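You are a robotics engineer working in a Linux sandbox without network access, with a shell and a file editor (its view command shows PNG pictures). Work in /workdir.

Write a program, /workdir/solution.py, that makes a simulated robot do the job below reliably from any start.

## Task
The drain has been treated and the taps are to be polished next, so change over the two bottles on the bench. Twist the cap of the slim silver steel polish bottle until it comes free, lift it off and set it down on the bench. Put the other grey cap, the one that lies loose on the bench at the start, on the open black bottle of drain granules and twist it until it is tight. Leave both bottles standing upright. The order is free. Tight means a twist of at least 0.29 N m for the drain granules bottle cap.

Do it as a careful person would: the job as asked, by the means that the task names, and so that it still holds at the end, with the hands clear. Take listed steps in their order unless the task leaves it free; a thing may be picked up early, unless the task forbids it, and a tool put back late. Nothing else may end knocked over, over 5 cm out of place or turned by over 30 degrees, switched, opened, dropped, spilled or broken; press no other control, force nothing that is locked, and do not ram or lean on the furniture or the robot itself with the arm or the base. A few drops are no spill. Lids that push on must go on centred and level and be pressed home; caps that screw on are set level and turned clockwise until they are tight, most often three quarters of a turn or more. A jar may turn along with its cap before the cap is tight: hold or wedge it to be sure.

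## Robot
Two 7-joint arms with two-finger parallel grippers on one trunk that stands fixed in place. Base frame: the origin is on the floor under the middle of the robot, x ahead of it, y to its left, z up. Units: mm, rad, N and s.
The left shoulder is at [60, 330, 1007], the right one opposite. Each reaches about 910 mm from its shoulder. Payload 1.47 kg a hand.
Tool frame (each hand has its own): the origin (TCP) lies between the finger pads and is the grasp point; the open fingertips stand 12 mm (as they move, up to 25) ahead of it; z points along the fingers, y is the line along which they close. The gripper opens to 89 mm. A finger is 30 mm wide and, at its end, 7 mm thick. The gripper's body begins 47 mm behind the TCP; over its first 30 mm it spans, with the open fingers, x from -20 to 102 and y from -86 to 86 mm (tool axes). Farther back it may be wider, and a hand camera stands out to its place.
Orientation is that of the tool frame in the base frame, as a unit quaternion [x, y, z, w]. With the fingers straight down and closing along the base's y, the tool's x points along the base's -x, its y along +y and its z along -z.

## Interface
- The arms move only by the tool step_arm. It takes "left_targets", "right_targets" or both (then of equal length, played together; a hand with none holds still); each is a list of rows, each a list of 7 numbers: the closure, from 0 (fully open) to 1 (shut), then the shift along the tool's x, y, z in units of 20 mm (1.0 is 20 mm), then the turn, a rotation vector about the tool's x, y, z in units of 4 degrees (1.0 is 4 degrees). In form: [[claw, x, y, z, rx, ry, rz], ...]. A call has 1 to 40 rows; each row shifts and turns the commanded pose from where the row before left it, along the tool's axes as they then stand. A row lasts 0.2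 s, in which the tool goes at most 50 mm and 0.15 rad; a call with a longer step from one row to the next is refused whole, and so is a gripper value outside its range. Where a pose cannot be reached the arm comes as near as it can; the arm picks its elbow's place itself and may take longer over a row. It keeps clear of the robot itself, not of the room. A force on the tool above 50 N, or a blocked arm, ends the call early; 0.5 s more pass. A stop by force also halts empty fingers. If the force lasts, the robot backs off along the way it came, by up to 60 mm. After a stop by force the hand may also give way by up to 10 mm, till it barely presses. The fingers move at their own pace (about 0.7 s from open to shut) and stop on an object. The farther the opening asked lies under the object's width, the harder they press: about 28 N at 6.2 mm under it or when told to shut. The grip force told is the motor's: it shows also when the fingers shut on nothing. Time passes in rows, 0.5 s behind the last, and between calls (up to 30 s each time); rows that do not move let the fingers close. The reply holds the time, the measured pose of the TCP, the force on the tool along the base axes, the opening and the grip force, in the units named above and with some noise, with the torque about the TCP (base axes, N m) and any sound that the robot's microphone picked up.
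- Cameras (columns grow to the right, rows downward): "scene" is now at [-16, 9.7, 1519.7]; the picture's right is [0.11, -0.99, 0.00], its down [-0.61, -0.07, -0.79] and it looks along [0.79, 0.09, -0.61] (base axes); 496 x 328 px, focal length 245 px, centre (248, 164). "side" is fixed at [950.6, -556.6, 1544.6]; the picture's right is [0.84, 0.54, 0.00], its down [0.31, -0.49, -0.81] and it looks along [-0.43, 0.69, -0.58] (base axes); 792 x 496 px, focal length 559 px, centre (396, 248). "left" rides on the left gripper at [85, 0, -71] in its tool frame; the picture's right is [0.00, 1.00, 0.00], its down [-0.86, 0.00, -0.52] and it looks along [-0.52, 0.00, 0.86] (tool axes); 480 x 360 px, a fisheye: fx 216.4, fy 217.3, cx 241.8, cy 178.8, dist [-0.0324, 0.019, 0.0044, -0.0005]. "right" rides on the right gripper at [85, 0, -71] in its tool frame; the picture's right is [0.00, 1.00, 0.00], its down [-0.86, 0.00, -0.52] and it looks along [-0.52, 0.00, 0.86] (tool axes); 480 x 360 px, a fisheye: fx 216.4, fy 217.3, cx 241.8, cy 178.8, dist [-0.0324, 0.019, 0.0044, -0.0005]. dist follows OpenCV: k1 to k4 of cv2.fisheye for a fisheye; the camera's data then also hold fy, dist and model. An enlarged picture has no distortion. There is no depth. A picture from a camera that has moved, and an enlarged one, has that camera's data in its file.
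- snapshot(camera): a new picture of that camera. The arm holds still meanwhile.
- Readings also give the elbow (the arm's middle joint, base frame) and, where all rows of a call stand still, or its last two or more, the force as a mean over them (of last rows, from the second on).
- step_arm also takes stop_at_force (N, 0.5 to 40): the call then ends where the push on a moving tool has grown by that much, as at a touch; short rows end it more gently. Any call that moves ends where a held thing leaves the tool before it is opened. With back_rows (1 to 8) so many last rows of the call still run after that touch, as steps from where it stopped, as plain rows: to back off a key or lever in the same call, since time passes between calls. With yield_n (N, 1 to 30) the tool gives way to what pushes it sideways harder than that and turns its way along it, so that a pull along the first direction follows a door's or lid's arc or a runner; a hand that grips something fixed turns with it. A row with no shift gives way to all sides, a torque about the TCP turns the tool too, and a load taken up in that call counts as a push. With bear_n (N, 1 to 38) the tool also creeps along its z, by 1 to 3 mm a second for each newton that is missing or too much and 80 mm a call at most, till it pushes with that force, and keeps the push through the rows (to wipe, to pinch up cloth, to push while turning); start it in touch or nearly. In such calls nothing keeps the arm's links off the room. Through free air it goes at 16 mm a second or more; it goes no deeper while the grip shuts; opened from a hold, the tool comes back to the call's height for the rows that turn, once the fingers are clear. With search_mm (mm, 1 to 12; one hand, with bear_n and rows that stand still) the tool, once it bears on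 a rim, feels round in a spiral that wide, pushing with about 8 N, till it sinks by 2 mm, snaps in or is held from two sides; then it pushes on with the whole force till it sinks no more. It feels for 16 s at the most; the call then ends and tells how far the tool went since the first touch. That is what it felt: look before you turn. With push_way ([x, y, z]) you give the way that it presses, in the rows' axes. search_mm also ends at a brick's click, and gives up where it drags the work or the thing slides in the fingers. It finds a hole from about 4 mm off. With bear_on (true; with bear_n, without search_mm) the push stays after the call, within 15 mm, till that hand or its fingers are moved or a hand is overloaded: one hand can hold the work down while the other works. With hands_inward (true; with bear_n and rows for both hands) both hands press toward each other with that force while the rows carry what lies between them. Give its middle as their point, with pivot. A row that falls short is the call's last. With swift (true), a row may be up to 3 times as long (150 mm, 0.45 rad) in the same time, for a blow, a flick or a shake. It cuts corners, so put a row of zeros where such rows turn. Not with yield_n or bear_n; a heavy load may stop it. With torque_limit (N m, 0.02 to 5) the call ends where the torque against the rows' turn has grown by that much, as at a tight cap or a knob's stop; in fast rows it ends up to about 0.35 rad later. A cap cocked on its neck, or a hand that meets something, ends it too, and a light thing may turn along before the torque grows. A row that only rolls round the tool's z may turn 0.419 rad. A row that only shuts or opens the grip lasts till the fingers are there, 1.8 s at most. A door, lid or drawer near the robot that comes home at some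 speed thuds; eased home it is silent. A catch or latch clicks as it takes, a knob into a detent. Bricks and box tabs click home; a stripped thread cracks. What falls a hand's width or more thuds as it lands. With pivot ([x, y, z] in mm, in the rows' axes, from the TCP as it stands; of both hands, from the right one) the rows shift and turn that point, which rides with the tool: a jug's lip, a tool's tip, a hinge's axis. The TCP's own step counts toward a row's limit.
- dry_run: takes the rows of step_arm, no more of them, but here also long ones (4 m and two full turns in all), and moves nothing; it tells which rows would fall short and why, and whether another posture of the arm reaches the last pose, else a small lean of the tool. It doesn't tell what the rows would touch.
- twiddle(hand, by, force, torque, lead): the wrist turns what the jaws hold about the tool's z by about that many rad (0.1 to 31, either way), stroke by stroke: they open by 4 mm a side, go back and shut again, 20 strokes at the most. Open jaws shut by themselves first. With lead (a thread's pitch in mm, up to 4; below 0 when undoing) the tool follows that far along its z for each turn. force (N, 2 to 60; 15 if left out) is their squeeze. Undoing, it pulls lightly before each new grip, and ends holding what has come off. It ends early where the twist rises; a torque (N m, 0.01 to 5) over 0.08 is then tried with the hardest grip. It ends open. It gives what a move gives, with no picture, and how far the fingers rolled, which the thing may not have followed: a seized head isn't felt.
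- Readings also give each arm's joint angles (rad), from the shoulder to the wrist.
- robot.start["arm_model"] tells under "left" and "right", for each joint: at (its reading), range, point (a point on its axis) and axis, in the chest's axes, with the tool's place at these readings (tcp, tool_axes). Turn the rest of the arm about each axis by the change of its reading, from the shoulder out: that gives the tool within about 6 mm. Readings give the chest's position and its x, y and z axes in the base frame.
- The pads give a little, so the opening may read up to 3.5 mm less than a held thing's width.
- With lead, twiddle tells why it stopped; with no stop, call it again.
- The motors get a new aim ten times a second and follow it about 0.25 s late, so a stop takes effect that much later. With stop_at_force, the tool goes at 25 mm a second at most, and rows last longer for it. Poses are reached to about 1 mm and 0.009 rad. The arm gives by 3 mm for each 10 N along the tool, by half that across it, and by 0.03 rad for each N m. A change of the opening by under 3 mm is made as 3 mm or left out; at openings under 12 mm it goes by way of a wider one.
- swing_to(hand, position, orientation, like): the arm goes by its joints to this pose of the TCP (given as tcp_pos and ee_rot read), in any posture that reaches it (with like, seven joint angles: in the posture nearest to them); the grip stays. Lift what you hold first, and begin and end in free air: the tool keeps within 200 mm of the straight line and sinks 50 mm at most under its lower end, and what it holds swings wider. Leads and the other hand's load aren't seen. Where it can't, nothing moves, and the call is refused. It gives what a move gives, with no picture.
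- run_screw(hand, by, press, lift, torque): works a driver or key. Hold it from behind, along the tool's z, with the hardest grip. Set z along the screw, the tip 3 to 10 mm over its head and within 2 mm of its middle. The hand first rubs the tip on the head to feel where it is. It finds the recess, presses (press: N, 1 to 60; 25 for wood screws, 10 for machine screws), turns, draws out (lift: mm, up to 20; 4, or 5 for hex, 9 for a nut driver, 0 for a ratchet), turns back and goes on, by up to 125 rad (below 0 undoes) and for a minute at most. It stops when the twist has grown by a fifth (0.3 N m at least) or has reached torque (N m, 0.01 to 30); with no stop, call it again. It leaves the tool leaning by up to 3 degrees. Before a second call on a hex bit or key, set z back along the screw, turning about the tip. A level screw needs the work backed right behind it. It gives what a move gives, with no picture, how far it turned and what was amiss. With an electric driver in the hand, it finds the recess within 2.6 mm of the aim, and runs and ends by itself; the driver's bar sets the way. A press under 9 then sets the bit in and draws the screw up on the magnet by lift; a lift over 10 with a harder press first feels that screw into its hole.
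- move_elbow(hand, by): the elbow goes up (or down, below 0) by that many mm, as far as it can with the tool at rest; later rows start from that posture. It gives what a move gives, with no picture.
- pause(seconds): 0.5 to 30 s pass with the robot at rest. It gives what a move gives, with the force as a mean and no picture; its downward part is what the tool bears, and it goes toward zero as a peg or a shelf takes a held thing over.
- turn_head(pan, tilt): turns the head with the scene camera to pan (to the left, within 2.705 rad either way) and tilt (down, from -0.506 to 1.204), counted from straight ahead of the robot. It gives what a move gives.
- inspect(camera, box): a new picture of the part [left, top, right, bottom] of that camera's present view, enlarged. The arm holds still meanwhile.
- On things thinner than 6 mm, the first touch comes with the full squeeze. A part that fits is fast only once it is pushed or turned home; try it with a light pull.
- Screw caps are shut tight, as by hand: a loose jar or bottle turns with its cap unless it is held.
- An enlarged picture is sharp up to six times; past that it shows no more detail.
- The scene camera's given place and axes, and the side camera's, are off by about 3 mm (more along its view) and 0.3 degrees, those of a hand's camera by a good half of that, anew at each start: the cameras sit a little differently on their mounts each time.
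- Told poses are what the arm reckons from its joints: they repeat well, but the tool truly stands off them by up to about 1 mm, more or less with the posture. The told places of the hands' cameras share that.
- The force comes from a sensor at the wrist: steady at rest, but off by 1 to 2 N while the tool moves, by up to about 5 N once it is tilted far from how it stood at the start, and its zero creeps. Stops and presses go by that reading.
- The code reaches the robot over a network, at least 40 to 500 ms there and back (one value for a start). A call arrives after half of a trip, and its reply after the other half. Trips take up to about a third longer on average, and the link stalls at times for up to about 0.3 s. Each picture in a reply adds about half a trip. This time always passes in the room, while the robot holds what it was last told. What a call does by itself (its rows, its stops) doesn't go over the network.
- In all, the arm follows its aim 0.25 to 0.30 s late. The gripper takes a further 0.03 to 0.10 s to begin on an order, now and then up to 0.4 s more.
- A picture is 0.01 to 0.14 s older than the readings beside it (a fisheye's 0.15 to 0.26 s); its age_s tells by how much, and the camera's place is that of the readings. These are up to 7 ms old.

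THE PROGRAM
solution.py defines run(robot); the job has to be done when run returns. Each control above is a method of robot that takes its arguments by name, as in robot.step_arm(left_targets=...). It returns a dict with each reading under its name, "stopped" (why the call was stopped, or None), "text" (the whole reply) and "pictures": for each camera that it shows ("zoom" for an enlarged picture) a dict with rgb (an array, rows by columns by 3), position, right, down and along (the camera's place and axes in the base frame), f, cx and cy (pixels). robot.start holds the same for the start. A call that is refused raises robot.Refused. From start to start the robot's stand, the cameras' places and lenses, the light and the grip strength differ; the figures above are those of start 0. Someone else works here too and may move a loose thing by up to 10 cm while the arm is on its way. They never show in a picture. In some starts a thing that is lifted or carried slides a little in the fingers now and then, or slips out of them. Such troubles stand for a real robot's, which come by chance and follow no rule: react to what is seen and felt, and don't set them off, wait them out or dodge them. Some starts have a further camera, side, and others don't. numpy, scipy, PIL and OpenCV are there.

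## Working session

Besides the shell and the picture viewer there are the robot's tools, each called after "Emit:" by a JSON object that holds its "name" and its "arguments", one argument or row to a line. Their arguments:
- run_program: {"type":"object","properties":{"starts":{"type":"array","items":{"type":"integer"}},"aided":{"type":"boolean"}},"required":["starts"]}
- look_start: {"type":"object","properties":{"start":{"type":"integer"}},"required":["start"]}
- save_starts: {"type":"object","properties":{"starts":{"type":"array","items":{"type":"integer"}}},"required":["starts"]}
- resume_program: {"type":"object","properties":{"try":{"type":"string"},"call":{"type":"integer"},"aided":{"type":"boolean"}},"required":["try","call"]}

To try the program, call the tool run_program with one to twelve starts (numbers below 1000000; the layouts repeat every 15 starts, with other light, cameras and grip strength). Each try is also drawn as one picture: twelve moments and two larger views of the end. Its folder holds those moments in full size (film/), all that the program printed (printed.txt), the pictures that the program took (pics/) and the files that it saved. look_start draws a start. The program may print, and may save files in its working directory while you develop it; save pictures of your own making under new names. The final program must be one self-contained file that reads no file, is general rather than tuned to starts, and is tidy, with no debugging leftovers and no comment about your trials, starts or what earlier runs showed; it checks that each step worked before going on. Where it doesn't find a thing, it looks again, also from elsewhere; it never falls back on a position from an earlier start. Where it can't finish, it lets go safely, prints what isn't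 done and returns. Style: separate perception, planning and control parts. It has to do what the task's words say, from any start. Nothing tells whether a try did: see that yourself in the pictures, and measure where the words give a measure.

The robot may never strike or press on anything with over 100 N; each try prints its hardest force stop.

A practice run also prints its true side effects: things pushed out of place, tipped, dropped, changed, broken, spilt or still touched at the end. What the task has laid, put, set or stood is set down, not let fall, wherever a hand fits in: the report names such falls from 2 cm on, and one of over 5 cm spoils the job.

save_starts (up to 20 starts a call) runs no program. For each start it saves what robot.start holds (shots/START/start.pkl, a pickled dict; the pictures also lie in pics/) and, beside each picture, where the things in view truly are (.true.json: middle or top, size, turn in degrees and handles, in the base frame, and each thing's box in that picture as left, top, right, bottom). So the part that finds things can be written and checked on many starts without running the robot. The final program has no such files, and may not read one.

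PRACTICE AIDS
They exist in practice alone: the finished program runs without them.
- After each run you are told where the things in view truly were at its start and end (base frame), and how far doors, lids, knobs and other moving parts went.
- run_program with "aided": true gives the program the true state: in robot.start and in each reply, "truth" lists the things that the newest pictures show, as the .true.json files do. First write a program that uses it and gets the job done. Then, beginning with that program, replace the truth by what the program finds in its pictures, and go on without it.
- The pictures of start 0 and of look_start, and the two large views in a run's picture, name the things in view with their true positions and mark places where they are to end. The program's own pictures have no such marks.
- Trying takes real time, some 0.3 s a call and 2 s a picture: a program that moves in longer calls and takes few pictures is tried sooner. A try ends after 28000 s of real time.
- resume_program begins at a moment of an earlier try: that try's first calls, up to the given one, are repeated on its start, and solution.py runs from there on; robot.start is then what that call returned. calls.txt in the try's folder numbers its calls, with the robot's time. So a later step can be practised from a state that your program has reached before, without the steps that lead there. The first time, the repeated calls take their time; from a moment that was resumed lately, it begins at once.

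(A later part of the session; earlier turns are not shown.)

Emit:
{"name": "run_program", "arguments": {
  "starts": [2],
  "aided": true
}}

```text
start 2: the program crashed; ended at 37 s after 25 calls; force stops 0; side effects: drain granules is still touched; picture: runs/014_start2/film.png
truly, at the start (base frame, mm): steel polish bottle middle [740.0, 200.0, 966.0], turned -90.0 degrees; drain granules bottle middle [740.0, -20.0, 984.0], turned -90.0 degrees
truly, at the end (base frame, mm): steel polish bottle middle [740.0, 200.0, 966.0], turned -90.0 degrees; drain granules bottle middle [740.0, -20.0, 984.0], turned -89.0 degrees; steel polish bottle cap middle [740.0, 200.0, 1067.0], turned -90.0 degrees; drain granules bottle cap middle [720.0, -170.0, 869.0], turned -90.0 degrees; heated roller middle [900.0, -49.0, 890.0], turned -90.0 degrees; heated roller middle [912.0, 3.0, 890.0], turned -90.0 degrees; heated roller middle [900.0, 55.0, 890.0], turned -90.0 degrees; heated roller middle [912.0, -101.0, 890.0], turned -90.0 degrees; make-up brush middle [863.0, 190.0, 870.0], turned -86.0 degrees; bench third top drawer middle [806.0, -70.0, 722.0], slid to 0.0 (shut 0.0, open 400.0); bench jug middle [925.0, -200.0, 932.0], turned 0.0 degrees; teaspoon middle [980.0, 0.0, 867.0], turned -86.0 degrees; make-up brush middle [912.0, 190.0, 870.0], turned -95.0 degrees; wax block middle [970.0, 160.0, 867.0], turned -50.0 degrees; wax block middle [970.0, 210.0, 867.0], turned -70.0 degrees; roller heater switch middle [1062.0, -85.0, 900.0], slid to 0.0 (shut 0.0, open 18.0)
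truly, parts that move: brush washer switch slides from 0 (shut) to 18 (open) mm: 0 at the start, 0 to 0 on the way, 0 at the end; brush washer pad turns from 0 (shut) to 360 (open) degrees: 0 at the start, 0 to 0 on the way, 0 at the end; bench second top drawer slides from 0 (shut) to 400 (open) mm: 0 at the start, 0 to 0 on the way, 0 at the end; ultraviolet steriliser box start button slides from 0 (shut) to 3 (open) mm: -0 at the start, -0 to -0 on the way, -0 at the end; bench third top drawer slides from 0 (shut) to 400 (open) mm: 0 at the start, 0 to 0 on the way, 0 at the end; roller heater switch slides from 0 (shut) to 18 (open) mm: 0 at the start, 0 to 0 on the way, 0 at the end
[ 0.1 -0.8 -0.1  2.5  0.1  0.6 -0.3] [-2.7  0.9  2.6  2.5  0.7  0.6  1.9] [-118.9 -359.  1243. ] [-104.1  441.  1230. ]
hold az -40.0 56.8
stroke -2.0 54.0
   [24 right hand out of reach, approached as far as the arm can: row 4 (row 4: the arm would meet the other arm; short by 18.0 mm and 0.0 rad)]
   [25 right hand out of reach, approached as far as the arm can: row 1 (row 1: the arm would meet the other arm; short by 25.0 mm and 0.0 rad)]
Traceback (most recent call last):
  File "solution.py", line 517, in run
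    try: go(S)
         ~~^^^
  File "solution.py", line 567, in go
    r.move(*plan_route(rh,r.stance,stance(K+60*UP-55*heading(az),az,35),50,O,860))
    ~~~~~~^^^^^^^^^^^^^^^^^^^^^^^^^^^^^^^^^^^^^^^^^^^^^^^^^^^^^^^^^^^^^^^^^^^^^^^^
  File "solution.py", line 456, in move
    raise Trouble(f"the {self.hand.name} hand did not get where it was sent: {stopped}")
<run_path>.Trouble: the right hand did not get where it was sent: None
```

```bash
cd /workdir && ls -la . dev dev/parts runs && cat dev/parts/p1_base.py dev/parts/p3_plan.py
```

```text
.:
total 56
drwxr-xr-x  7 agent agent  4096 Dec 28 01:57 .
drwxr-xr-x 22 root  root   4096 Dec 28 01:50 ..
drwxr-xr-x  3 agent agent  4096 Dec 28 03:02 dev
drwxr-xr-x  2 agent agent  4096 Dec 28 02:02 pics
drwxr-xr-x 17 agent agent  4096 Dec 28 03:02 runs
drwxr-xr-x 22 agent agent  4096 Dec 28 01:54 shots
-rw-r--r--  1 agent agent 26176 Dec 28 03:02 solution.py
drwxr-xr-x  3 agent agent  4096 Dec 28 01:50 start0

dev:
total 104
drwxr-xr-x 3 agent agent 4096 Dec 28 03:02 .
drwxr-xr-x 7 agent agent 4096 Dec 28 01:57 ..
-rw-r--r-- 1 agent agent  562 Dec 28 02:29 aid.py
-rw-r--r-- 1 agent agent 4937 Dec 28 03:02 collect.py
-rw-r--r-- 1 agent agent 1148 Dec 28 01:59 e1.py
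-rw-r--r-- 1 agent agent 1355 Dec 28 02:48 e10.py
-rw-r--r-- 1 agent agent 1931 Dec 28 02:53 e11.py
-rw-r--r-- 1 agent agent 1075 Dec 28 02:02 e2.py
-rw-r--r-- 1 agent agent  759 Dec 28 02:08 e3.py
-rw-r--r-- 1 agent agent  866 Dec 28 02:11 e4.py
-rw-r--r-- 1 agent agent 1288 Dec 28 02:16 e5.py
-rw-r--r-- 1 agent agent 2388 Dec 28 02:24 e6.py
-rw-r--r-- 1 agent agent  585 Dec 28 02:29 e7.py
-rw-r--r-- 1 agent agent  453 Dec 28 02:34 e8.py
-rw-r--r-- 1 agent agent  741 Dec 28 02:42 e9.py
-rw-r--r-- 1 agent agent 1494 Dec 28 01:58 kin.py
-rw-r--r-- 1 agent agent  488 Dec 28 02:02 mont.py
drwxr-xr-x 2 agent agent 4096 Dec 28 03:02 parts
-rw-r--r-- 1 agent agent 1322 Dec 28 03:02 spy.py
-rw-r--r-- 1 agent agent 1063 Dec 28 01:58 t1.py
-rw-r--r-- 1 agent agent 1805 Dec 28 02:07 t2.py
-rw-r--r-- 1 agent agent 1782 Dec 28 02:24 t3.py
-rw-r--r-- 1 agent agent  653 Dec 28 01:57 util.py
-rw-r--r-- 1 agent agent 5222 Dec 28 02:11 xlib.py

dev/parts:
total 36
drwxr-xr-x 2 agent agent  4096 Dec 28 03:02 .
drwxr-xr-x 3 agent agent  4096 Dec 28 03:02 ..
-rw-r--r-- 1 agent agent  2115 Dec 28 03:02 p1_base.py
-rw-r--r-- 1 agent agent 12580 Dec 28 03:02 p3_plan.py
-rw-r--r-- 1 agent agent  5222 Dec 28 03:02 p4_ctrl.py

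runs:
total 68
drwxr-xr-x 17 agent agent 4096 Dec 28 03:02 .
drwxr-xr-x  7 agent agent 4096 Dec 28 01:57 ..
drwxr-xr-x  4 agent agent 4096 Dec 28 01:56 002_start0
drwxr-xr-x  4 agent agent 4096 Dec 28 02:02 003_start0
drwxr-xr-x  4 agent agent 4096 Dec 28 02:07 004_start0
drwxr-xr-x  4 agent agent 4096 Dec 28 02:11 005_start0
drwxr-xr-x  4 agent agent 4096 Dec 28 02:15 006_start0
drwxr-xr-x  4 agent agent 4096 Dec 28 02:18 007_start0
drwxr-xr-x  4 agent agent 4096 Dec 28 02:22 007_start1
drwxr-xr-x  4 agent agent 4096 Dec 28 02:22 007_start2
drwxr-xr-x  4 agent agent 4096 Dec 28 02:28 008_start2
drwxr-xr-x  3 agent agent 4096 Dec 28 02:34 009_start2
drwxr-xr-x  3 agent agent 4096 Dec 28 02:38 010_start2
drwxr-xr-x  4 agent agent 4096 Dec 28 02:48 011_start2
drwxr-xr-x  4 agent agent 4096 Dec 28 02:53 012_start2
drwxr-xr-x  4 agent agent 4096 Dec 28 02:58 013_start3
drwxr-xr-x  4 agent agent 4096 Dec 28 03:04 014_start2
"""Cap the drain granules bottle and uncap the steel polish bottle.

The left hand holds a bottle by its body. The right hand grips the cap from the
side and turns it in strokes about the bottle's axis, so that the bottle can stay
on the bench. Lengths are in mm, angles in degrees, places in the base frame.
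"""
from dataclasses import dataclass

import cv2
import numpy as np
from scipy.spatial.transform import Rotation

UP = np.array([0.0, 0.0, 1.0])


class Trouble(Exception):
    """A step cannot be done."""


class Slipped(Exception):
    """The thing in the hand has left it."""


# =============================================================================
# The things
# =============================================================================

@dataclass(frozen=True)
class BottleShape:
    name: str
    radius: float
    shoulder: float      # height at which the body begins to taper
    collar: float        # height at which the taper ends
    top: float           # height of the bare neck's rim
    cap_radius: float
    dark: bool


DRAIN = BottleShape("drain granules bottle", 30.0, 197.0, 228.0, 248.0, 17.0, True)
POLISH = BottleShape("steel polish bottle", 23.0, 168.0, 193.0, 213.0, 15.5, False)
NECK_RADIUS = 13.0       # of the drain granules bottle
CAP_HEIGHT = 18.0
CAP_OVER_RIM = 3.5       # a tight cap's top stands this far above the rim
THREAD_LEAD = 3.0        # mm per turn


@dataclass
class Cap:
    """A cap on the bench."""
    centre: np.ndarray
    lie: str = "upright"     # "upright", "inverted" or "side"
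    facing: float = 0.0      # on its side: the azimuth that its closed end faces


def heading(azimuth):
    a = np.radians(azimuth)
    return np.stack([np.cos(a), np.sin(a), np.zeros_like(a)], axis=-1)


def azimuth_of(vector):
    return float(np.degrees(np.arctan2(vector[1], vector[0])))


def wrap(angle):
    return (angle + 180.0) % 360.0 - 180.0


def apart(a, b):
    """Horizontal distance."""
    return np.linalg.norm((np.asarray(a) - np.asarray(b))[..., :2], axis=-1)


def at_height(point, z):
    return np.array([point[0], point[1], z])


# =============================================================================
# Planning
# =============================================================================
# A stance is [x, y, z, azimuth, pitch]: where a hand's work point is, and which
# way its fingers point. The line along which they close always stays level, so
# a blend of two stances with the same point is a pure turn about that point.

HOLD_HEIGHT = 105.0      # where the left hand holds a bottle
HOLD_PITCH = 20.0
HOLD_OPENING = 86.0
HOLD_STANDOFF = 115.0
CAP_PITCH = 35.0
CAP_PLAY = 16.0          # how much wider than a cap the fingers open
TUMBLED_PITCH = 120.0    # pitch at which a cap has been turned over by a quarter
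ARM_SPAN = 630.0         # usable distance from shoulder to wrist
STROKE = 56.0            # longest turn of a cap in one grip
SHORTEST_STROKE = 24.0
MARGIN = 15.0            # room wanted between a hand and anything else


def stance(point, azimuth, pitch):
    return np.array([*point, azimuth, pitch], dtype=float)


def shifted(base, offset):
    return base + np.r_[offset, 0.0, 0.0]


def blend(a, b, step, turn):
    """Stances from a (left out) to b, at most `step` mm and `turn` degrees apart."""
    gap = b - a
    count = int(np.ceil(max(np.linalg.norm(gap[:3]) / step, np.hypot(*gap[3:]) / turn, 1e-6)))
    return a + gap * np.arange(1, count + 1)[:, None] / count


@dataclass
class Hand:
    """The geometry of one arm and its gripper."""
    name: str
    shoulder: np.ndarray
    camera_up: bool
    work_point: np.ndarray   # in the tool frame

    def pose(self, stances):
        """TCP positions and tool axes (as columns) for one or more stances."""
        stances = np.asarray(stances)
        pitch = np.radians(stances[..., 4:5])
        z = heading(stances[..., 3]) * np.cos(pitch) - UP * np.sin(pitch)
        y = heading(stances[..., 3] + (-90.0 if self.camera_up else 90.0))
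        axes = np.stack([np.cross(y, z), y, z], axis=-1)
        return stances[..., :3] - axes @ self.work_point, axes

    def stance_at(self, position, axes):
        azimuth = wrap(azimuth_of(axes[:, 1]) + (90.0 if self.camera_up else -90.0))
        pitch = np.degrees(np.arctan2(-axes[2, 2], axes[:, 2] @ heading(azimuth)))
        return stance(position + axes @ self.work_point, azimuth, pitch)

    def wrist(self, stances):
        tcp, axes = self.pose(stances)
        z = axes[..., 2]
        hub = tcp - 247.0 * z
        across = self.shoulder - hub
        across = across - z * np.sum(across * z, axis=-1, keepdims=True)
        return hub + 76.0 * across / (np.linalg.norm(across, axis=-1, keepdims=True) + 1e-6)

    def reaches(self, stances):
        return np.linalg.norm(self.wrist(stances) - self.shoulder, axis=-1) <= ARM_SPAN

    def bearing(self, point):
        return azimuth_of(point - self.shoulder)

    def balls(self, stances, opening):
        """Centres and radii of balls that enclose the gripper, wrist and forearm."""
        half = opening / 2
        one_side = np.array([[8, half + 3, 16, 8], [-8, half + 3, 16, 8], [8, half + 6, -2, 9],
                             [-8, half + 6, -2, 9], [0, half + 12, -22, 15],
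                             [0, half + 25, -48, 18], [0, 30, -74, 28], [0, 16, -112, 40]])
        local = np.vstack([one_side, one_side * [1, -1, 1, 1],
                           [[85, 0, -80, 25], [55, 0, -100, 18], [-34, 0, -102, 30],
                            [0, 0, -160, 45], [0, 0, -205, 45], [0, 0, -250, 50]]])
        tcp, axes = self.pose(stances)
        centres = tcp[..., None, :] + local[:, :3] @ np.swapaxes(axes, -1, -2)
        wrist = self.wrist(stances)[..., None, :]
        forearm = wrist + (self.shoulder - wrist) * np.array([[0.0], [0.13], [0.26]])
        return np.concatenate([centres, forearm], axis=-2), np.r_[local[:, 3], 60, 55, 55]


class Obstacles:
    """What a hand must keep clear of: upright cylinders and the other hand."""

    def __init__(self, bottles=(), caps=(), balls=None):
        posts = [(*cap.centre[:2], 20.0, cap.centre[2] + 17.0) for cap in caps]
        for shape, foot in bottles:
            posts.append((*foot[:2], shape.radius, foot[2] + shape.shoulder + 15.0))
            posts.append((*foot[:2], shape.cap_radius + 2.0, foot[2] + shape.top + 7.0))
        self.posts = np.array(posts).reshape(-1, 4)
        self.balls = balls

    def gap(self, centres, radii):
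        """The least distance to any obstacle, for each set of balls."""
        least = np.full(centres.shape[:-2], 200.0)
        for x, y, radius, top in self.posts:
            beside = apart(centres, [x, y, 0.0]) - radius
            above = centres[..., 2] - top
            distance = (np.hypot(np.maximum(beside, 0), np.maximum(above, 0))
                        + np.minimum(np.maximum(beside, above), 0))
            least = np.minimum(least, (distance - radii).min(axis=-1))
        if self.balls is not None:
            others, other_radii = self.balls
            distance = np.linalg.norm(centres[..., None, :] - others, axis=-1)
            least = np.minimum(least, (distance - radii[:, None] - other_radii).min(axis=(-1, -2)))
        return least

    def room(self, hand, stances, opening):
        """The gap for each stance; one that is out of reach counts as deeply blocked."""
        return np.where(hand.reaches(stances), self.gap(*hand.balls(stances, opening)), -100.0)


def plan_route(hand, start, goal, opening, obstacles, bench):
    """Via points from start to goal: straight if that is clear, else back and over."""
    def backed(base, distance, height):
        via = shifted(base, -distance * heading(base[3]))
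        via[2] = max(via[2], height)
        return via

    def room(vias):
        legs = zip([start] + vias[:-1], vias)
        path = np.vstack([blend(a, b, 10.0, 4.0) for a, b in legs])
        return obstacles.room(hand, path, opening).min()

    def length(vias):
        return np.linalg.norm(np.diff([start] + vias, axis=0)[:, :3], axis=1).sum()

    higher = max(start[2], goal[2])
    routes = [[goal]]
    for height in (higher, max(higher, bench + 300.0), max(higher, bench + 360.0)):
        for leave in (0.0, 50.0, 110.0):
            for arrive in (0.0, 50.0, 110.0):
                routes.append([backed(start, leave, 0.0), backed(start, leave, height),
                               backed(goal, arrive, height), backed(goal, arrive, 0.0), goal])
    ends = obstacles.room(hand, np.array([start, goal]), opening).min()
    wanted = min(MARGIN + 10.0, ends - 1.0)
    routes.sort(key=length)
    best = max(routes, key=lambda vias: min(room(vias), wanted))
    if room(best) < min(0.0, wanted):
        raise Trouble(f"no clear way for the {hand.name} hand")
    return best


def hold_stance(foot, azimuth, standoff=0.0):
    return stance(foot + HOLD_HEIGHT * UP - standoff * heading(azimuth), azimuth, HOLD_PITCH)


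def plan_hold(hand, foot, obstacles, wanted=-40.0):
    """The azimuth from which to take a bottle, or None."""
    def merit(azimuth):
        path = np.array([hold_stance(foot, azimuth, s) for s in np.linspace(0, HOLD_STANDOFF, 7)])
        room = obstacles.room(hand, path, HOLD_OPENING).min()
        return min(room, 35.0) - 0.15 * abs(azimuth - wanted) if room > 4.0 else -np.inf

    best = max(np.arange(-60.0, 16.0, 4.0), key=merit)
    return best if np.isfinite(merit(best)) else None


def plan_stroke(hand, shape, foot, obstacles):
    """The lowest and highest azimuth between which a bottle's cap can be turned."""
    azimuths = np.arange(-30.0, 77.0, 4.0)
    clear = np.ones(len(azimuths), bool)
    for rise in (0.0, 30.0):
        point = foot + (shape.top - 4.0 + rise) * UP
        stances = np.array([stance(point, a, CAP_PITCH) for a in azimuths])
        clear &= obstacles.room(hand, stances, 2 * shape.cap_radius + CAP_PLAY) >= MARGIN
    natural = hand.bearing(foot)
    strokes = [(low, high) for i, low in enumerate(azimuths) for j, high in enumerate(azimuths)
               if 0 <= high - low <= STROKE and clear[i:j + 1].all()]
    return max(strokes, default=(natural, natural),
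               key=lambda s: s[1] - s[0] - 0.05 * abs(sum(s) / 2 - natural))


def plan_work_place(holder, turner, shape, foot, azimuth, bottles, caps, floor):
    """Where to stand a held bottle so that its cap can be turned, and the stroke there."""
    others = Obstacles(bottles, caps)
    steps = np.arange(-200.0, 201.0, 20.0)
    places = sorted((foot + [dx, dy, 0.0] for dx in steps for dy in steps),
                    key=lambda place: apart(place, foot))
    best, best_merit = None, -np.inf
    for place in places:
        way = apart(place, foot)
        if STROKE - 0.12 * way <= best_merit:
            break
        hold = hold_stance(place, azimuth)
        if way > 0:
            path = blend(hold_stance(foot, azimuth), hold, 10.0, 4.0)
            track = path[:, :3] - (HOLD_HEIGHT - 15.0) * UP
            if (floor.free(place) < shape.radius + 12.0 or floor.inside(place) < 60.0
                    or floor.free(track).min() < shape.radius
                    or others.gap(track[:, None], np.array([shape.radius])).min() < 8.0
                    or others.room(holder, path, 2 * shape.radius).min() < 8.0):
                continue
        around = Obstacles(bottles, balls=holder.balls(hold, 2 * shape.radius))
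        low, high = plan_stroke(turner, shape, place, around)
        merit = high - low - 0.12 * way - (8.0 if way > 0 else 0.0)
        if high - low >= SHORTEST_STROKE and merit > best_merit:
            best, best_merit = (place, (low, high)), merit
    if best is None:
        raise Trouble(f"no place where the cap of the {shape.name} can be turned")
    return best


def descent(point, azimuth, pitch=CAP_PITCH):
    """The stances of a hand that comes straight down on a point."""
    return np.array([stance(point + rise * UP, azimuth, pitch) for rise in (0.0, 30.0, 60.0)])


def plan_pick(hand, cap, radius, obstacles):
    """The azimuth from which to pick up a cap, or None.

    A cap on its side is best taken across its diameter with the closed end toward
    the hand, for then one quarter turn stands it upright."""
    natural = hand.bearing(cap.centre)
    if cap.lie == "side":
        options = [(wrap(cap.facing + turn), cost)
                   for turn, cost in ((180.0, 0.0), (90.0, 15.0), (-90.0, 15.0), (0.0, 20.0))]
    else:
        options = [(natural + turn, 0.15 * abs(turn)) for turn in np.arange(-72.0, 73.0, 6.0)]

    def merit(option):
        azimuth, cost = option
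        room = obstacles.room(hand, descent(cap.centre, azimuth), 2 * radius + CAP_PLAY).min()
        usable = room > 2.0 and -75.0 <= azimuth <= 115.0
        return min(room, 25.0) - cost if usable else -np.inf

    best = max(options, key=merit)
    return best[0] if np.isfinite(merit(best)) else None


def bench_places(floor, near, span, z):
    """Clear places for a cap, the best first: close by and well in from the edge."""
    steps = np.arange(-span, span + 1.0, 15.0)
    places = np.array([[near[0] + dx, near[1] + dy, z] for dx in steps for dy in steps])
    places = places[(floor.free(places) >= 48.0) & (floor.inside(places) >= 55.0)]
    cost = apart(places, near) + 3.0 * np.maximum(125.0 - floor.inside(places), 0.0)
    return places[np.argsort(cost)]


def plan_set_down(hand, near, radius, obstacles, keep_off, floor):
    """A stance in which to set a cap down, at least 75 mm from the keep_off points."""
    for place in bench_places(floor, near, 390.0, floor.height + CAP_HEIGHT / 2):
        if apart(keep_off, place).min() < 75.0:
            continue
        for azimuth in hand.bearing(place) + np.array([0.0, -15.0, 15.0, -30.0, 30.0]):
            path = descent(place, azimuth)
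            if obstacles.room(hand, path, 2 * radius + CAP_PLAY).min() >= MARGIN + 10.0:
                return path[0]
    raise Trouble("no free place on the bench for the cap")


def plan_tumble(hand, near, radius, obstacles, floor):
    """A place and azimuth at which the hand can pitch a cap over by a quarter turn."""
    for place in bench_places(floor, near, 600.0, floor.height + radius):
        azimuth = hand.bearing(place) + 84.0
        sweep = [descent(place, azimuth, p) for p in np.linspace(CAP_PITCH, TUMBLED_PITCH, 5)]
        path = np.vstack(sweep + [descent(place + 25.0 * heading(azimuth - 84.0), azimuth)])
        if obstacles.room(hand, path, 2 * radius + CAP_PLAY).min() >= MARGIN + 10.0:
            return place, azimuth
    raise Trouble("no free place on the bench to turn the cap over")
```

```bash
cd /workdir && cat dev/parts/p4_ctrl.py dev/spy.py dev/collect.py
```

```text
# =============================================================================
# Control
# =============================================================================

FULL_OPENING = 88.9


class Link:
    """The robot, with its newest readings."""

    def __init__(self, robot):
        self.robot = robot
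        self.readings = robot.start

    def call(self, control, **arguments):
        reply = getattr(self.robot, control)(**arguments)
        if "left_tcp_pos" in reply:
            self.readings = reply
        return reply

    def settle(self):
        self.call("pause", seconds=0.5)


class Arm:
    """Moves one hand from stance to stance, keeping track of the commanded pose."""

    def __init__(self, link, hand):
        self.link = link
        self.hand = hand
        self.aim = self.measured()
        self.closure = 0.0
        self.loaded = False

    def reading(self, what):
        return np.array(self.link.readings[f"{self.hand.name}_{what}"], dtype=float)

    def measured(self):
        return self.reading("tcp_pos"), Rotation.from_quat(self.reading("ee_rot")).as_matrix()

    @property
    def stance(self):
        return self.hand.stance_at(*self.aim)

    @property
    def true_stance(self):
        return self.hand.stance_at(*self.measured())

    @property
    def opening(self):
        return float(self.reading("opening"))

    def balls(self):
        return self.hand.balls(self.stance, self.opening)

    def swing(self, goal, posture):
        position, axes = self.hand.pose(goal)
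        self.link.call("swing_to", hand=self.hand.name, position=position.tolist(),
                       orientation=Rotation.from_matrix(axes).as_quat().tolist(), like=posture)
        self.aim = self.measured()

    def _send(self, rows, **options):
        rows = [[self.closure, *map(float, row)] for row in rows]
        return self.link.call("step_arm", **{f"{self.hand.name}_targets": rows}, **options)

    def follow(self, path, **options):
        """Go through the stances. Returns why the arm stopped early, or None."""
        for first in range(0, len(path), 40):
            positions, axes = self.hand.pose(np.asarray(path[first:first + 40]))
            positions = np.concatenate([self.aim[0][None], positions])
            axes = np.concatenate([self.aim[1][None], axes])
            back = np.swapaxes(axes[:-1], 1, 2)
            shifts = np.einsum("nij,nj->ni", back, np.diff(positions, axis=0))
            turns = Rotation.from_matrix(back @ axes[1:]).as_rotvec(degrees=True)
            reply = self._send(np.hstack([shifts / 20.0, turns / 4.0]), **options)
            self.aim = positions[-1], axes[-1]
            stopped = reply["stopped"]
            if stopped:
                self._resume(stopped, positions, axes)
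            self.check_load()
            if stopped:
                return stopped
        return None

    def _resume(self, stopped, positions, axes):
        """Work out where a stop has left the commanded pose."""
        self.aim = self.measured()
        line = positions[-1] - positions[0]
        if "on the row's line" in stopped and line @ line > 1e-6:
            share = (self.aim[0] - positions[0]) @ line / (line @ line)
            row = int(np.clip(round(share * (len(axes) - 1)), 1, len(axes) - 1))
            self.aim = positions[0] + share * line, axes[row]

    def check_load(self):
        if self.loaded and self.opening < 12.0:
            self.loaded = False
            raise Slipped

    def move(self, *vias, step=25.0, turn=5.0):
        """A move through free air, which has to arrive."""
        for _ in range(2):
            legs = zip([self.stance, *vias[:-1]], vias)
            stopped = self.follow(np.vstack([blend(a, b, step, turn) for a, b in legs]))
            if self.loaded:
                self.grip()
            if stopped:
                break
            error = self.true_stance - vias[-1]
            if np.linalg.norm(error[:3]) < 4.0 and np.abs(error[3:]).max() < 2.5:
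                return
            self.aim, vias = self.measured(), vias[-1:]
        raise Trouble(f"the {self.hand.name} hand did not get where it was sent: {stopped}")

    def feel(self, offset, force, step=1.5):
        """Move along a line until something resists. Returns whether it did."""
        path = blend(self.stance, shifted(self.stance, offset), step, 5.0)
        return self.follow(path, stop_at_force=force) is not None

    def search_down(self, force, width):
        """Bear down on a rim and feel round for the way in."""
        self._send(np.zeros((3, 6)), bear_n=force, search_mm=width,
                   push_way=(self.aim[1].T @ -UP).tolist())
        self.aim = self.measured()
        self.check_load()

    def open(self, width):
        self.loaded = False
        self.closure = float(np.clip(1.0 - width / FULL_OPENING, 0.0, 1.0))
        self._still(1)

    def grip(self):
        """Shut the fingers. Returns the width of what they hold."""
        self.closure = 1.0
        self._still(1)
        self.check_load()
        return self.opening

    def _still(self, rows):
        if self._send(np.zeros((rows, 6)))["stopped"]:
            self.aim = self.measured()


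import pickle
class Spy:
    """dev only: logs pictures with truth"""
    def __init__(s,robot):
        s.r=robot; s.start=robot.start; s.Refused=robot.Refused; s.log=[]; s.tag=''; s.n=0; s.truth={}; s.last=robot.start; s.note(robot.start)
    def note(s,rep):
        s.fresh={t['name']:t for t in rep.get('truth',[]) if 'bottle' in t['name']}; s.truth.update(s.fresh)
    def __getattr__(s,name):
        f=getattr(s.r,name)
        def g(**k):
            rep=f(**k); s.n+=1; s.note(rep)
            if 'left_tcp_pos' in rep: s.last=rep
            if rep.get('stopped') and 'as much as was asked' not in rep['stopped']: print('   [%d %s: %s]'%(s.n,name,rep['stopped'][:90]))
            for l in rep['text'].split('\n'):
                if any(w in l for w in('sound','short','thud','click','crack','heard')): print('   [%d %s]'%(s.n,l[:140]))
            for c,p in rep.get('pictures',{}).items():
                q=dict(p); q['rgb']=cv2.imencode('.png',p['rgb'])[1]
                s.log.append(dict(tag=s.tag,n=s.n,cam=k.get('camera'),pic=q,truth=dict(s.truth),fresh=list(s.fresh),read={a:b for a,b in s.last.items() if a.startswith(('left_','right_'))}))
            return rep
        return g
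    def save(s): pickle.dump(s.log,open('log.pkl','wb'))
np.set_printoptions(precision=1,suppress=True,linewidth=200)
def proj(p,X):
    q=np.asarray(X,float)-p['position']; x,y,z=q@p['right'],q@p['down'],q@p['along']
    if p.get('model')=='fisheye':
        r=np.hypot(x,y); t=np.arctan2(r,z); k=p['dist']; td=t*(1+k[0]*t**2+k[1]*t**4+k[2]*t**6+k[3]*t**8)
        return np.stack([p['cx']+p['f']*td*x/r,p['cy']+p['fy']*td*y/r],-1)
    return np.stack([p['cx']+p['f']*x/z,p['cy']+p.get('fy',p['f'])*y/z],-1)
def run(robot):
    S=Spy(robot)
    try: go(S)
    except Slipped: print('SLIPPED at',S.n); S.tag='slipped'; S.snapshot(camera='right')
    finally: S.save()
def go(S):
    L=Link(S); rng=np.random.default_rng(int(S.start['pictures']['scene']['f']*10))
    lh=Hand('left',np.array([60,330,1007.]),False,np.array([0,0,6.])); rh=Hand('right',np.array([60,-330,1007.]),True,np.array([-9.9,0,17.9]))
    l,r=Arm(L,lh),Arm(L,rh)
    def snap(c,tag): S.tag=tag; return L.call('snapshot',camera=c)['pictures'][c]
    def zoom(c,box,tag): S.tag=tag; return L.call('inspect',camera=c,box=[int(x) for x in box])['pictures']['zoom']
    def rzoom(X,h,tag):
        p,R=r.measured(); fake=dict(S.start['pictures']['right']); fake.update(position=p+R@[85,0,-71],right=R@[0,1,0],down=R@[-.8566,0,-.516],along=R@[-.516,0,.8566])
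        u,v=proj(fake,X); return zoom('right',[u-h,v-h,u+h,v+h],tag)
    def T(n): return np.array(S.truth[n]['centre'])
    def foot(sh): return at_height(T(sh.name),860)
    r.swing(stance([480,-330,1200],10,35),[0.26,-0.5,-0.24,2.44,0.14,0.04,-0.23])
    l.swing(stance([480,340,1200],-40,20),[-1.8,0.8,1.8,2.5,-0.1,0.0,2.2])
    print(r.reading('joint angles'),l.reading('joint angles'),r.reading('elbow'),l.reading('elbow'))
    L.call('turn_head',pan=0.0,tilt=0.64)
    sc=snap('scene','ready_scene')
    uv=proj(sc,[[x,y,z] for x in(560,900) for y in(-330,330) for z in(860,1110)]); box=[*uv.min(0),*uv.max(0)]
    zoom('scene',box,'ready_zoom'); snap('right','ready_right')
    ob=lambda *sh,**k:Obstacles([(s,foot(s)) for s in sh],**k)
    for sh,other in((POLISH,DRAIN),(DRAIN,POLISH)):
        for i in range(3):
            F=foot(sh); az=plan_hold(lh,F,ob(other))
            l.move(*plan_route(lh,l.stance,hold_stance(F,az,HOLD_STANDOFF),86,ob(DRAIN,POLISH),860))
            snap('left','standoff_'+sh.name[:5])
            if apart(F,foot(sh))<3: break
            print('MOVED',sh.name,F,foot(sh),S.n)
    zoom('scene',box,'standoff_zoom')
    l.move(hold_stance(F,az),step=12); snap('left','hold_drain'); print('hold az',az,l.grip())
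    low,high=plan_stroke(rh,DRAIN,F,ob(POLISH,balls=l.balls())); print('stroke',low,high)
    r.open(50)
    for a in(low,high):
        top=foot(DRAIN)+248*UP
        r.move(*plan_route(rh,r.stance,stance(top+22*UP-48*heading(a),a,35),50,ob(DRAIN,POLISH,balls=l.balls()),860)); rzoom(top-8*UP,38,'neck')
    top=foot(POLISH)+216*UP
    for a in (20,):
        top=foot(POLISH)+216*UP; st=stance(top+22*UP-60*heading(a),a,35)
        if rh.reaches(st):
            r.move(*plan_route(rh,r.stance,st,50,ob(DRAIN,POLISH,balls=l.balls()),860)); rzoom(top-8*UP,38,'polishcap')
    zoom('scene',box,'held_zoom')
    snap('right','high_right')
    CN='drain granules bottle cap'
    K=T(CN) if CN in S.truth else foot(DRAIN)+[-20,-150,9]
    facing=None
    for k in range(5):
        O=ob(DRAIN,POLISH,balls=l.balls())
        for i in range(3):
            cap=Cap(K); az=plan_pick(rh,cap,17,O) if k in(0,2,4) else taz
            r.move(*plan_route(rh,r.stance,stance(K+60*UP-55*heading(az),az,35),50,O,860))
            snap('right',f'cap_snap{k}'); rzoom(T(CN) if CN in S.truth else K,42,f'cap_zoom{k}')
            if apart(K,T(CN))<4: break
            print('MOVED cap',K,T(CN),S.n); K=T(CN)
        print(k,S.truth[CN]['centre'],'tilt',S.truth[CN]['tilt'],'az',az)
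        if k in(1,3):
            for a in rng.uniform(-30,70,2):
                r.move(stance(K+rng.uniform(55,90)*UP-55*heading(a),a,35)); rzoom(T(CN),42,f'cap_zoom{k}')
            r.move(stance(K+60*UP-55*heading(az),az,35))
        if k in(1,2):
            here=r.stance; r.move(stance([480,-330,1200],10,35)); zoom('scene',box,f'tipped_zoom{k}'); snap('right',f'tipped_right{k}'); r.move(here)
        if k==4: break
        K=T(CN); side=k in(1,3)
        g=stance(K,az,35)
        if side: g=shifted(g,-rh.pose(g)[1]@np.array([9.9,0,1.1]))
        r.move(shifted(g,25*UP),shifted(g,(1 if side else 0.3)*UP),step=12)
        if k==0: rzoom(K+9*UP,45,'between')
        w=r.grip(); r.loaded=True
        if k==0: rzoom(K+9*UP,45,'gripped')
        place=np.array([min(foot(DRAIN)[0]-50,715),-300,877.]); taz=rh.bearing(place)+84
        r.move(shifted(r.stance,20*UP),stance(place+20*UP,taz,35),stance(place+20*UP,taz,120),step=15,turn=6)
        t=r.feel(-40*UP,2.5); print('   w',w,'touch',t,r.stance,'cap',T(CN),S.truth[CN]['tilt'],r.reading('joint angles'))
        r.open(52); r.move(shifted(r.stance,45*UP),stance(place+60*UP,taz,35),turn=7)
        K=place.copy(); K[2]=877 if k in(0,2) else 869
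```

```bash
cd /workdir && cat runs/014_start2/printed.txt; cat runs/014_start2/calls.txt | cut -c1-200 | tail -30; cat dev/kin.py dev/util.py dev/t2.py dev/t3.py dev/mont.py; ls runs/014_start2 runs/014_start2/*/ | head -60
```

```text
[ 0.1 -0.8 -0.1  2.5  0.1  0.6 -0.3] [-2.7  0.9  2.6  2.5  0.7  0.6  1.9] [-118.9 -359.  1243. ] [-104.1  441.  1230. ]
hold az -40.0 56.8
stroke -2.0 54.0
   [24 right hand out of reach, approached as far as the arm can: row 4 (row 4: the arm would meet the other arm; short by 18.0 mm and 0.0 rad)]
   [25 right hand out of reach, approached as far as the arm can: row 1 (row 1: the arm would meet the other arm; short by 25.0 mm and 0.0 rad)]
Traceback (most recent call last):
  File "solution.py", line 517, in run
    try: go(S)
         ~~^^^
  File "solution.py", line 567, in go
    r.move(*plan_route(rh,r.stance,stance(K+60*UP-55*heading(az),az,35),50,O,860))
    ~~~~~~^^^^^^^^^^^^^^^^^^^^^^^^^^^^^^^^^^^^^^^^^^^^^^^^^^^^^^^^^^^^^^^^^^^^^^^^
  File "solution.py", line 456, in move
    raise Trouble(f"the {self.hand.name} hand did not get where it was sent: {stopped}")
<run_path>.Trouble: the right hand did not get where it was sent: None
1 3.2 s swing_to
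2 7.1 s swing_to
3 8.3 s turn_head
4 8.4 s snapshot
5 8.6 s inspect
6 8.7 s snapshot
7 11.9 s step_arm
8 12.1 s snapshot
9 15.5 s step_arm
10 15.6 s snapshot
11 15.8 s inspect
12 18.6 s step_arm
13 18.7 s snapshot
14 20.4 s step_arm
15 21.6 s step_arm
16 26.3 s step_arm
17 26.4 s inspect
18 29.6 s step_arm
19 29.7 s inspect
20 34.5 s step_arm
21 34.6 s inspect
22 34.8 s inspect
23 34.9 s snapshot
24 36.5 s step_arm
25 37.3 s step_arm
import numpy as np
from scipy.spatial.transform import Rotation as Rot
def rodr(a,t):
    K=np.array([[0,-a[2],a[1]],[a[2],0,-a[0]],[-a[1],a[0],0]])
    return np.eye(3)+np.sin(t)*K+(1-np.cos(t))*K@K
class Chain:
    def __init__(s,m,chest):
        s.at=np.array(m['at']); s.rng=np.array(m['range']); s.pt=np.array(m['point'])+chest
        s.ax=np.array(m['axis']); s.ax/=np.linalg.norm(s.ax,axis=1)[:,None]
        s.tcp=np.array(m['tcp'])+chest; s.R=Rot.from_matrix(np.array(m['tool_axes']).T).as_matrix()
    def fk(s,q):
        R=np.eye(3); t=np.zeros(3); P=[];A=[]
        for i in range(7):
            p=R@s.pt[i]+t; a=R@s.ax[i]; P.append(p);A.append(a)
            Q=rodr(a,q[i]-s.at[i]); R=Q@R; t=Q@(t-p)+p
        return R@s.tcp+t,R@s.R,np.array(P),np.array(A)
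    def ik(s,p,R,q,it=60):
        q=np.array(q,float)
        for k in range(it):
            pp,RR,P,A=s.fk(q)
            e=np.r_[p-pp,200*Rot.from_matrix(R@RR.T).as_rotvec()]
            if np.linalg.norm(e)<0.2: break
            J=np.vstack([np.cross(A,pp-P).T,200*A.T])
            dq=J.T@np.linalg.solve(J@J.T+100*np.eye(6),e)
            dq*=min(1,0.3/np.abs(dq).max())
            q=np.clip(q+dq,s.rng[:,0],s.rng[:,1])
        return q,np.linalg.norm(e)
def att(az,pitch,camup):
    az,pitch=np.radians([az,pitch])
    z=np.array([np.cos(az)*np.cos(pitch),np.sin(az)*np.cos(pitch),-np.sin(pitch)])
    y=np.array([-np.sin(az),np.cos(az),0])*(-1 if camup else 1)
    return np.column_stack([np.cross(y,z),y,z])
import json, numpy as np, cv2, pickle
def load_pic(path):
    d=json.load(open(path.replace('.png','.json')))
    d={k:(np.array(v) if isinstance(v,list) else v) for k,v in d.items()}
    d['rgb']=cv2.imread(path)[:,:,::-1].copy()
    return d
def ray(p,u,v):
    x=(u-p['cx'])/p['f']; y=(v-p['cy'])/p.get('fy',p['f'])
    d=x*p['right']+y*p['down']+p['along']
    return d/np.linalg.norm(d)
def onz(p,u,v,z):
    d=ray(p,u,v); return p['position']+d*(z-p['position'][2])/d[2]
def proj(p,X):
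    q=np.asarray(X,float)-p['position']
    z=q@p['along']
    return np.stack([p['cx']+p['f']*(q@p['right'])/z, p['cy']+p.get('fy',p['f'])*(q@p['down'])/z],-1)
import sys; sys.path.insert(0,'dev')
from util import *
from scipy.optimize import minimize
def tensor(p,s=1.2):
    im=np.sqrt(p['rgb'].astype(np.float32)+4)
    im=cv2.GaussianBlur(im,(0,0),s)
    gx=cv2.Sobel(im,cv2.CV_32F,1,0)/8; gy=cv2.Sobel(im,cv2.CV_32F,0,1)/8
    return np.dstack([(gx*gx).sum(2),(gx*gy).sum(2),(gy*gy).sum(2)])
def circ(c,r,a): return np.array(c)+r*np.stack([np.cos(a),np.sin(a),0*a],1)
def score(p,J,c,r,a):
    uv=proj(p,circ(c,r,a)); t=proj(p,circ(c,r,a+1e-3))-uv; t/=np.linalg.norm(t,axis=1)[:,None]
    from scipy.ndimage import map_coordinates as mc
    j=np.stack([mc(J[...,k],[uv[:,1]-.5,uv[:,0]-.5],order=1) for k in range(3)],1)
    n=np.stack([-t[:,1],t[:,0]],1)
    return np.mean(np.maximum(j[:,0]*n[:,0]**2+2*j[:,1]*n[:,0]*n[:,1]+j[:,2]*n[:,1]**2,0)**.25)
def fit(f,c,r,a=np.linspace(0,2*np.pi,120,endpoint=False)):
    p=load_pic(f); x=np.array([c[0],c[1],r],float)
    for s in (8,4,2,1.2):
        J=tensor(p,s)
        x=minimize(lambda x:-score(p,J,[x[0],x[1],c[2]],x[2],a),x,method='Nelder-Mead',options=dict(initial_simplex=x+np.vstack([np.zeros(3),np.eye(3)*s/10]))).x
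    print(f,x.round(2),p['position'],p['f'])
    im=p['rgb'][:,:,::-1].copy()
    for u,v in proj(p,circ([x[0],x[1],c[2]],x[2],a)): cv2.circle(im,(int(u),int(v)),1,(0,0,255),-1)
    return im
ims=[fit('runs/003_start0/pics/029_zoom.png',[770,-170,878],17),
fit('runs/004_start0/pics/036_zoom.png',[770,-170,878],17),
fit('runs/004_start0/pics/041_zoom.png',[770,-170,878],17),
fit('runs/004_start0/pics/043_zoom.png',[770,-170,878],17),
fit('runs/004_start0/pics/051_zoom.png',[752,-39,1142],17),
fit('runs/004_start0/pics/050_zoom.png',[790,-21,1108],14.5),
fit('runs/004_start0/pics/050_zoom.png',[790,-21,1088],18),
]
cv2.imwrite('pics/m.png',np.hstack([ims[0],ims[4],ims[5],ims[6]]))
import sys; sys.path.insert(0,'dev')
from util import *
from scipy.optimize import minimize
from scipy.ndimage import map_coordinates as mc
def tensor(p,s=1.2):
    im=np.sqrt(p['rgb'].astype(np.float32)+4)
    im=cv2.GaussianBlur(im,(0,0),s)
    gx=cv2.Sobel(im,cv2.CV_32F,1,0)/8; gy=cv2.Sobel(im,cv2.CV_32F,0,1)/8
    return np.dstack([(gx*gx).sum(2),(gx*gy).sum(2),(gy*gy).sum(2)])
def circ(c,r,a): return np.array(c)+r*np.stack([np.cos(a),np.sin(a),0*a],1)
def score(p,J,c,r,a):
    uv=proj(p,circ(c,r,a)); t=proj(p,circ(c,r,a+1e-3))-uv; t/=np.linalg.norm(t,axis=1)[:,None]
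    j=np.stack([mc(J[...,k],[uv[:,1]-.5,uv[:,0]-.5],order=1) for k in range(3)],1)
    n=np.stack([-t[:,1],t[:,0]],1)
    return np.mean(np.maximum(j[:,0]*n[:,0]**2+2*j[:,1]*n[:,0]*n[:,1]+j[:,2]*n[:,1]**2,0)**.25)
fs=['runs/005_start0/pics/%s_zoom.png'%n for n in('060','064','067','071')]
P=[load_pic(f) for f in fs]
def arcs(p,c,x):
    az=np.arctan2(*(c-p['position'][:2])[::-1])
    A=lambda a,b:az+np.radians(np.linspace(a,b,60))
    return [([*c,1108],x[0],A(-180,180)),([*c,1108-x[2]],x[1],A(70,290)),([*c,1108-x[3]],x[0],A(100,260))]
x=np.array([13.5,17,20,18]+[789,-22]*4,float)
for s in (6,3,1.5):
    Js=[tensor(p,s) for p in P]
    f=lambda x:-sum(score(p,J,*a) for i,(p,J) in enumerate(zip(P,Js)) for a in arcs(p,x[4+2*i:6+2*i],x))
    x=minimize(f,x,method='Powell',bounds=[(v-s/3,v+s/3) for v in x]).x; print(x.round(2))
ims=[]
for i,p in enumerate(P):
    im=p['rgb'][:,:,::-1].copy()
    for c,r,a in arcs(p,x[4+2*i:6+2*i],x):
        for u,v in proj(p,circ(c,r,a)): cv2.circle(im,(int(u),int(v)),1,(0,0,255),-1)
    ims.append(im)
f=cv2.imread('runs/007_start0/film.png')[600:]
cv2.imwrite('pics/m.png',np.vstack([cv2.resize(np.hstack(ims),(1280,320),interpolation=cv2.INTER_AREA),f]))
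import sys,cv2,numpy as np
out=sys.argv[1]; cols=int(sys.argv[2]); h=int(sys.argv[3]); fs=sys.argv[4:]
ims=[]
for f in fs:
    i=cv2.imread(f); i=cv2.resize(i,(round(i.shape[1]*h/i.shape[0]),h),interpolation=cv2.INTER_AREA)
    cv2.putText(i,f.split('/')[-1][:-4],(3,14),0,0.5,(0,255,255),1); ims.append(i)
rows=[np.hstack(ims[k:k+cols]) for k in range(0,len(ims),cols)]
W=max(r.shape[1] for r in rows)
cv2.imwrite(out,np.vstack([np.pad(r,((0,0),(0,W-r.shape[1]),(0,0))) for r in rows]))
runs/014_start2:
calls.txt
film
film.png
log.pkl
pics
printed.txt
solution.py

runs/014_start2/film/:
00_0s.png
01_7s.png
02_7s.png
03_8s.png
04_16s.png
05_16s.png
06_22s.png
07_22s.png
08_30s.png
09_35s.png
10_35s.png
11_37s.png

runs/014_start2/pics/:
000_left.json
000_left.png
000_right.json
000_right.png
000_scene.json
000_scene.png
000_side.json
000_side.png
005_scene.json
005_scene.png
006_zoom.json
006_zoom.png
007_right.json
007_right.png
009_left.json
009_left.png
012_left.json
012_left.png
013_zoom.json
013_zoom.png
015_left.json
015_left.png
020_zoom.json
020_zoom.png
023_zoom.json
023_zoom.png
025_zoom.json
025_zoom.png
027_zoom.json
027_zoom.png
028_right.json
028_right.png
```

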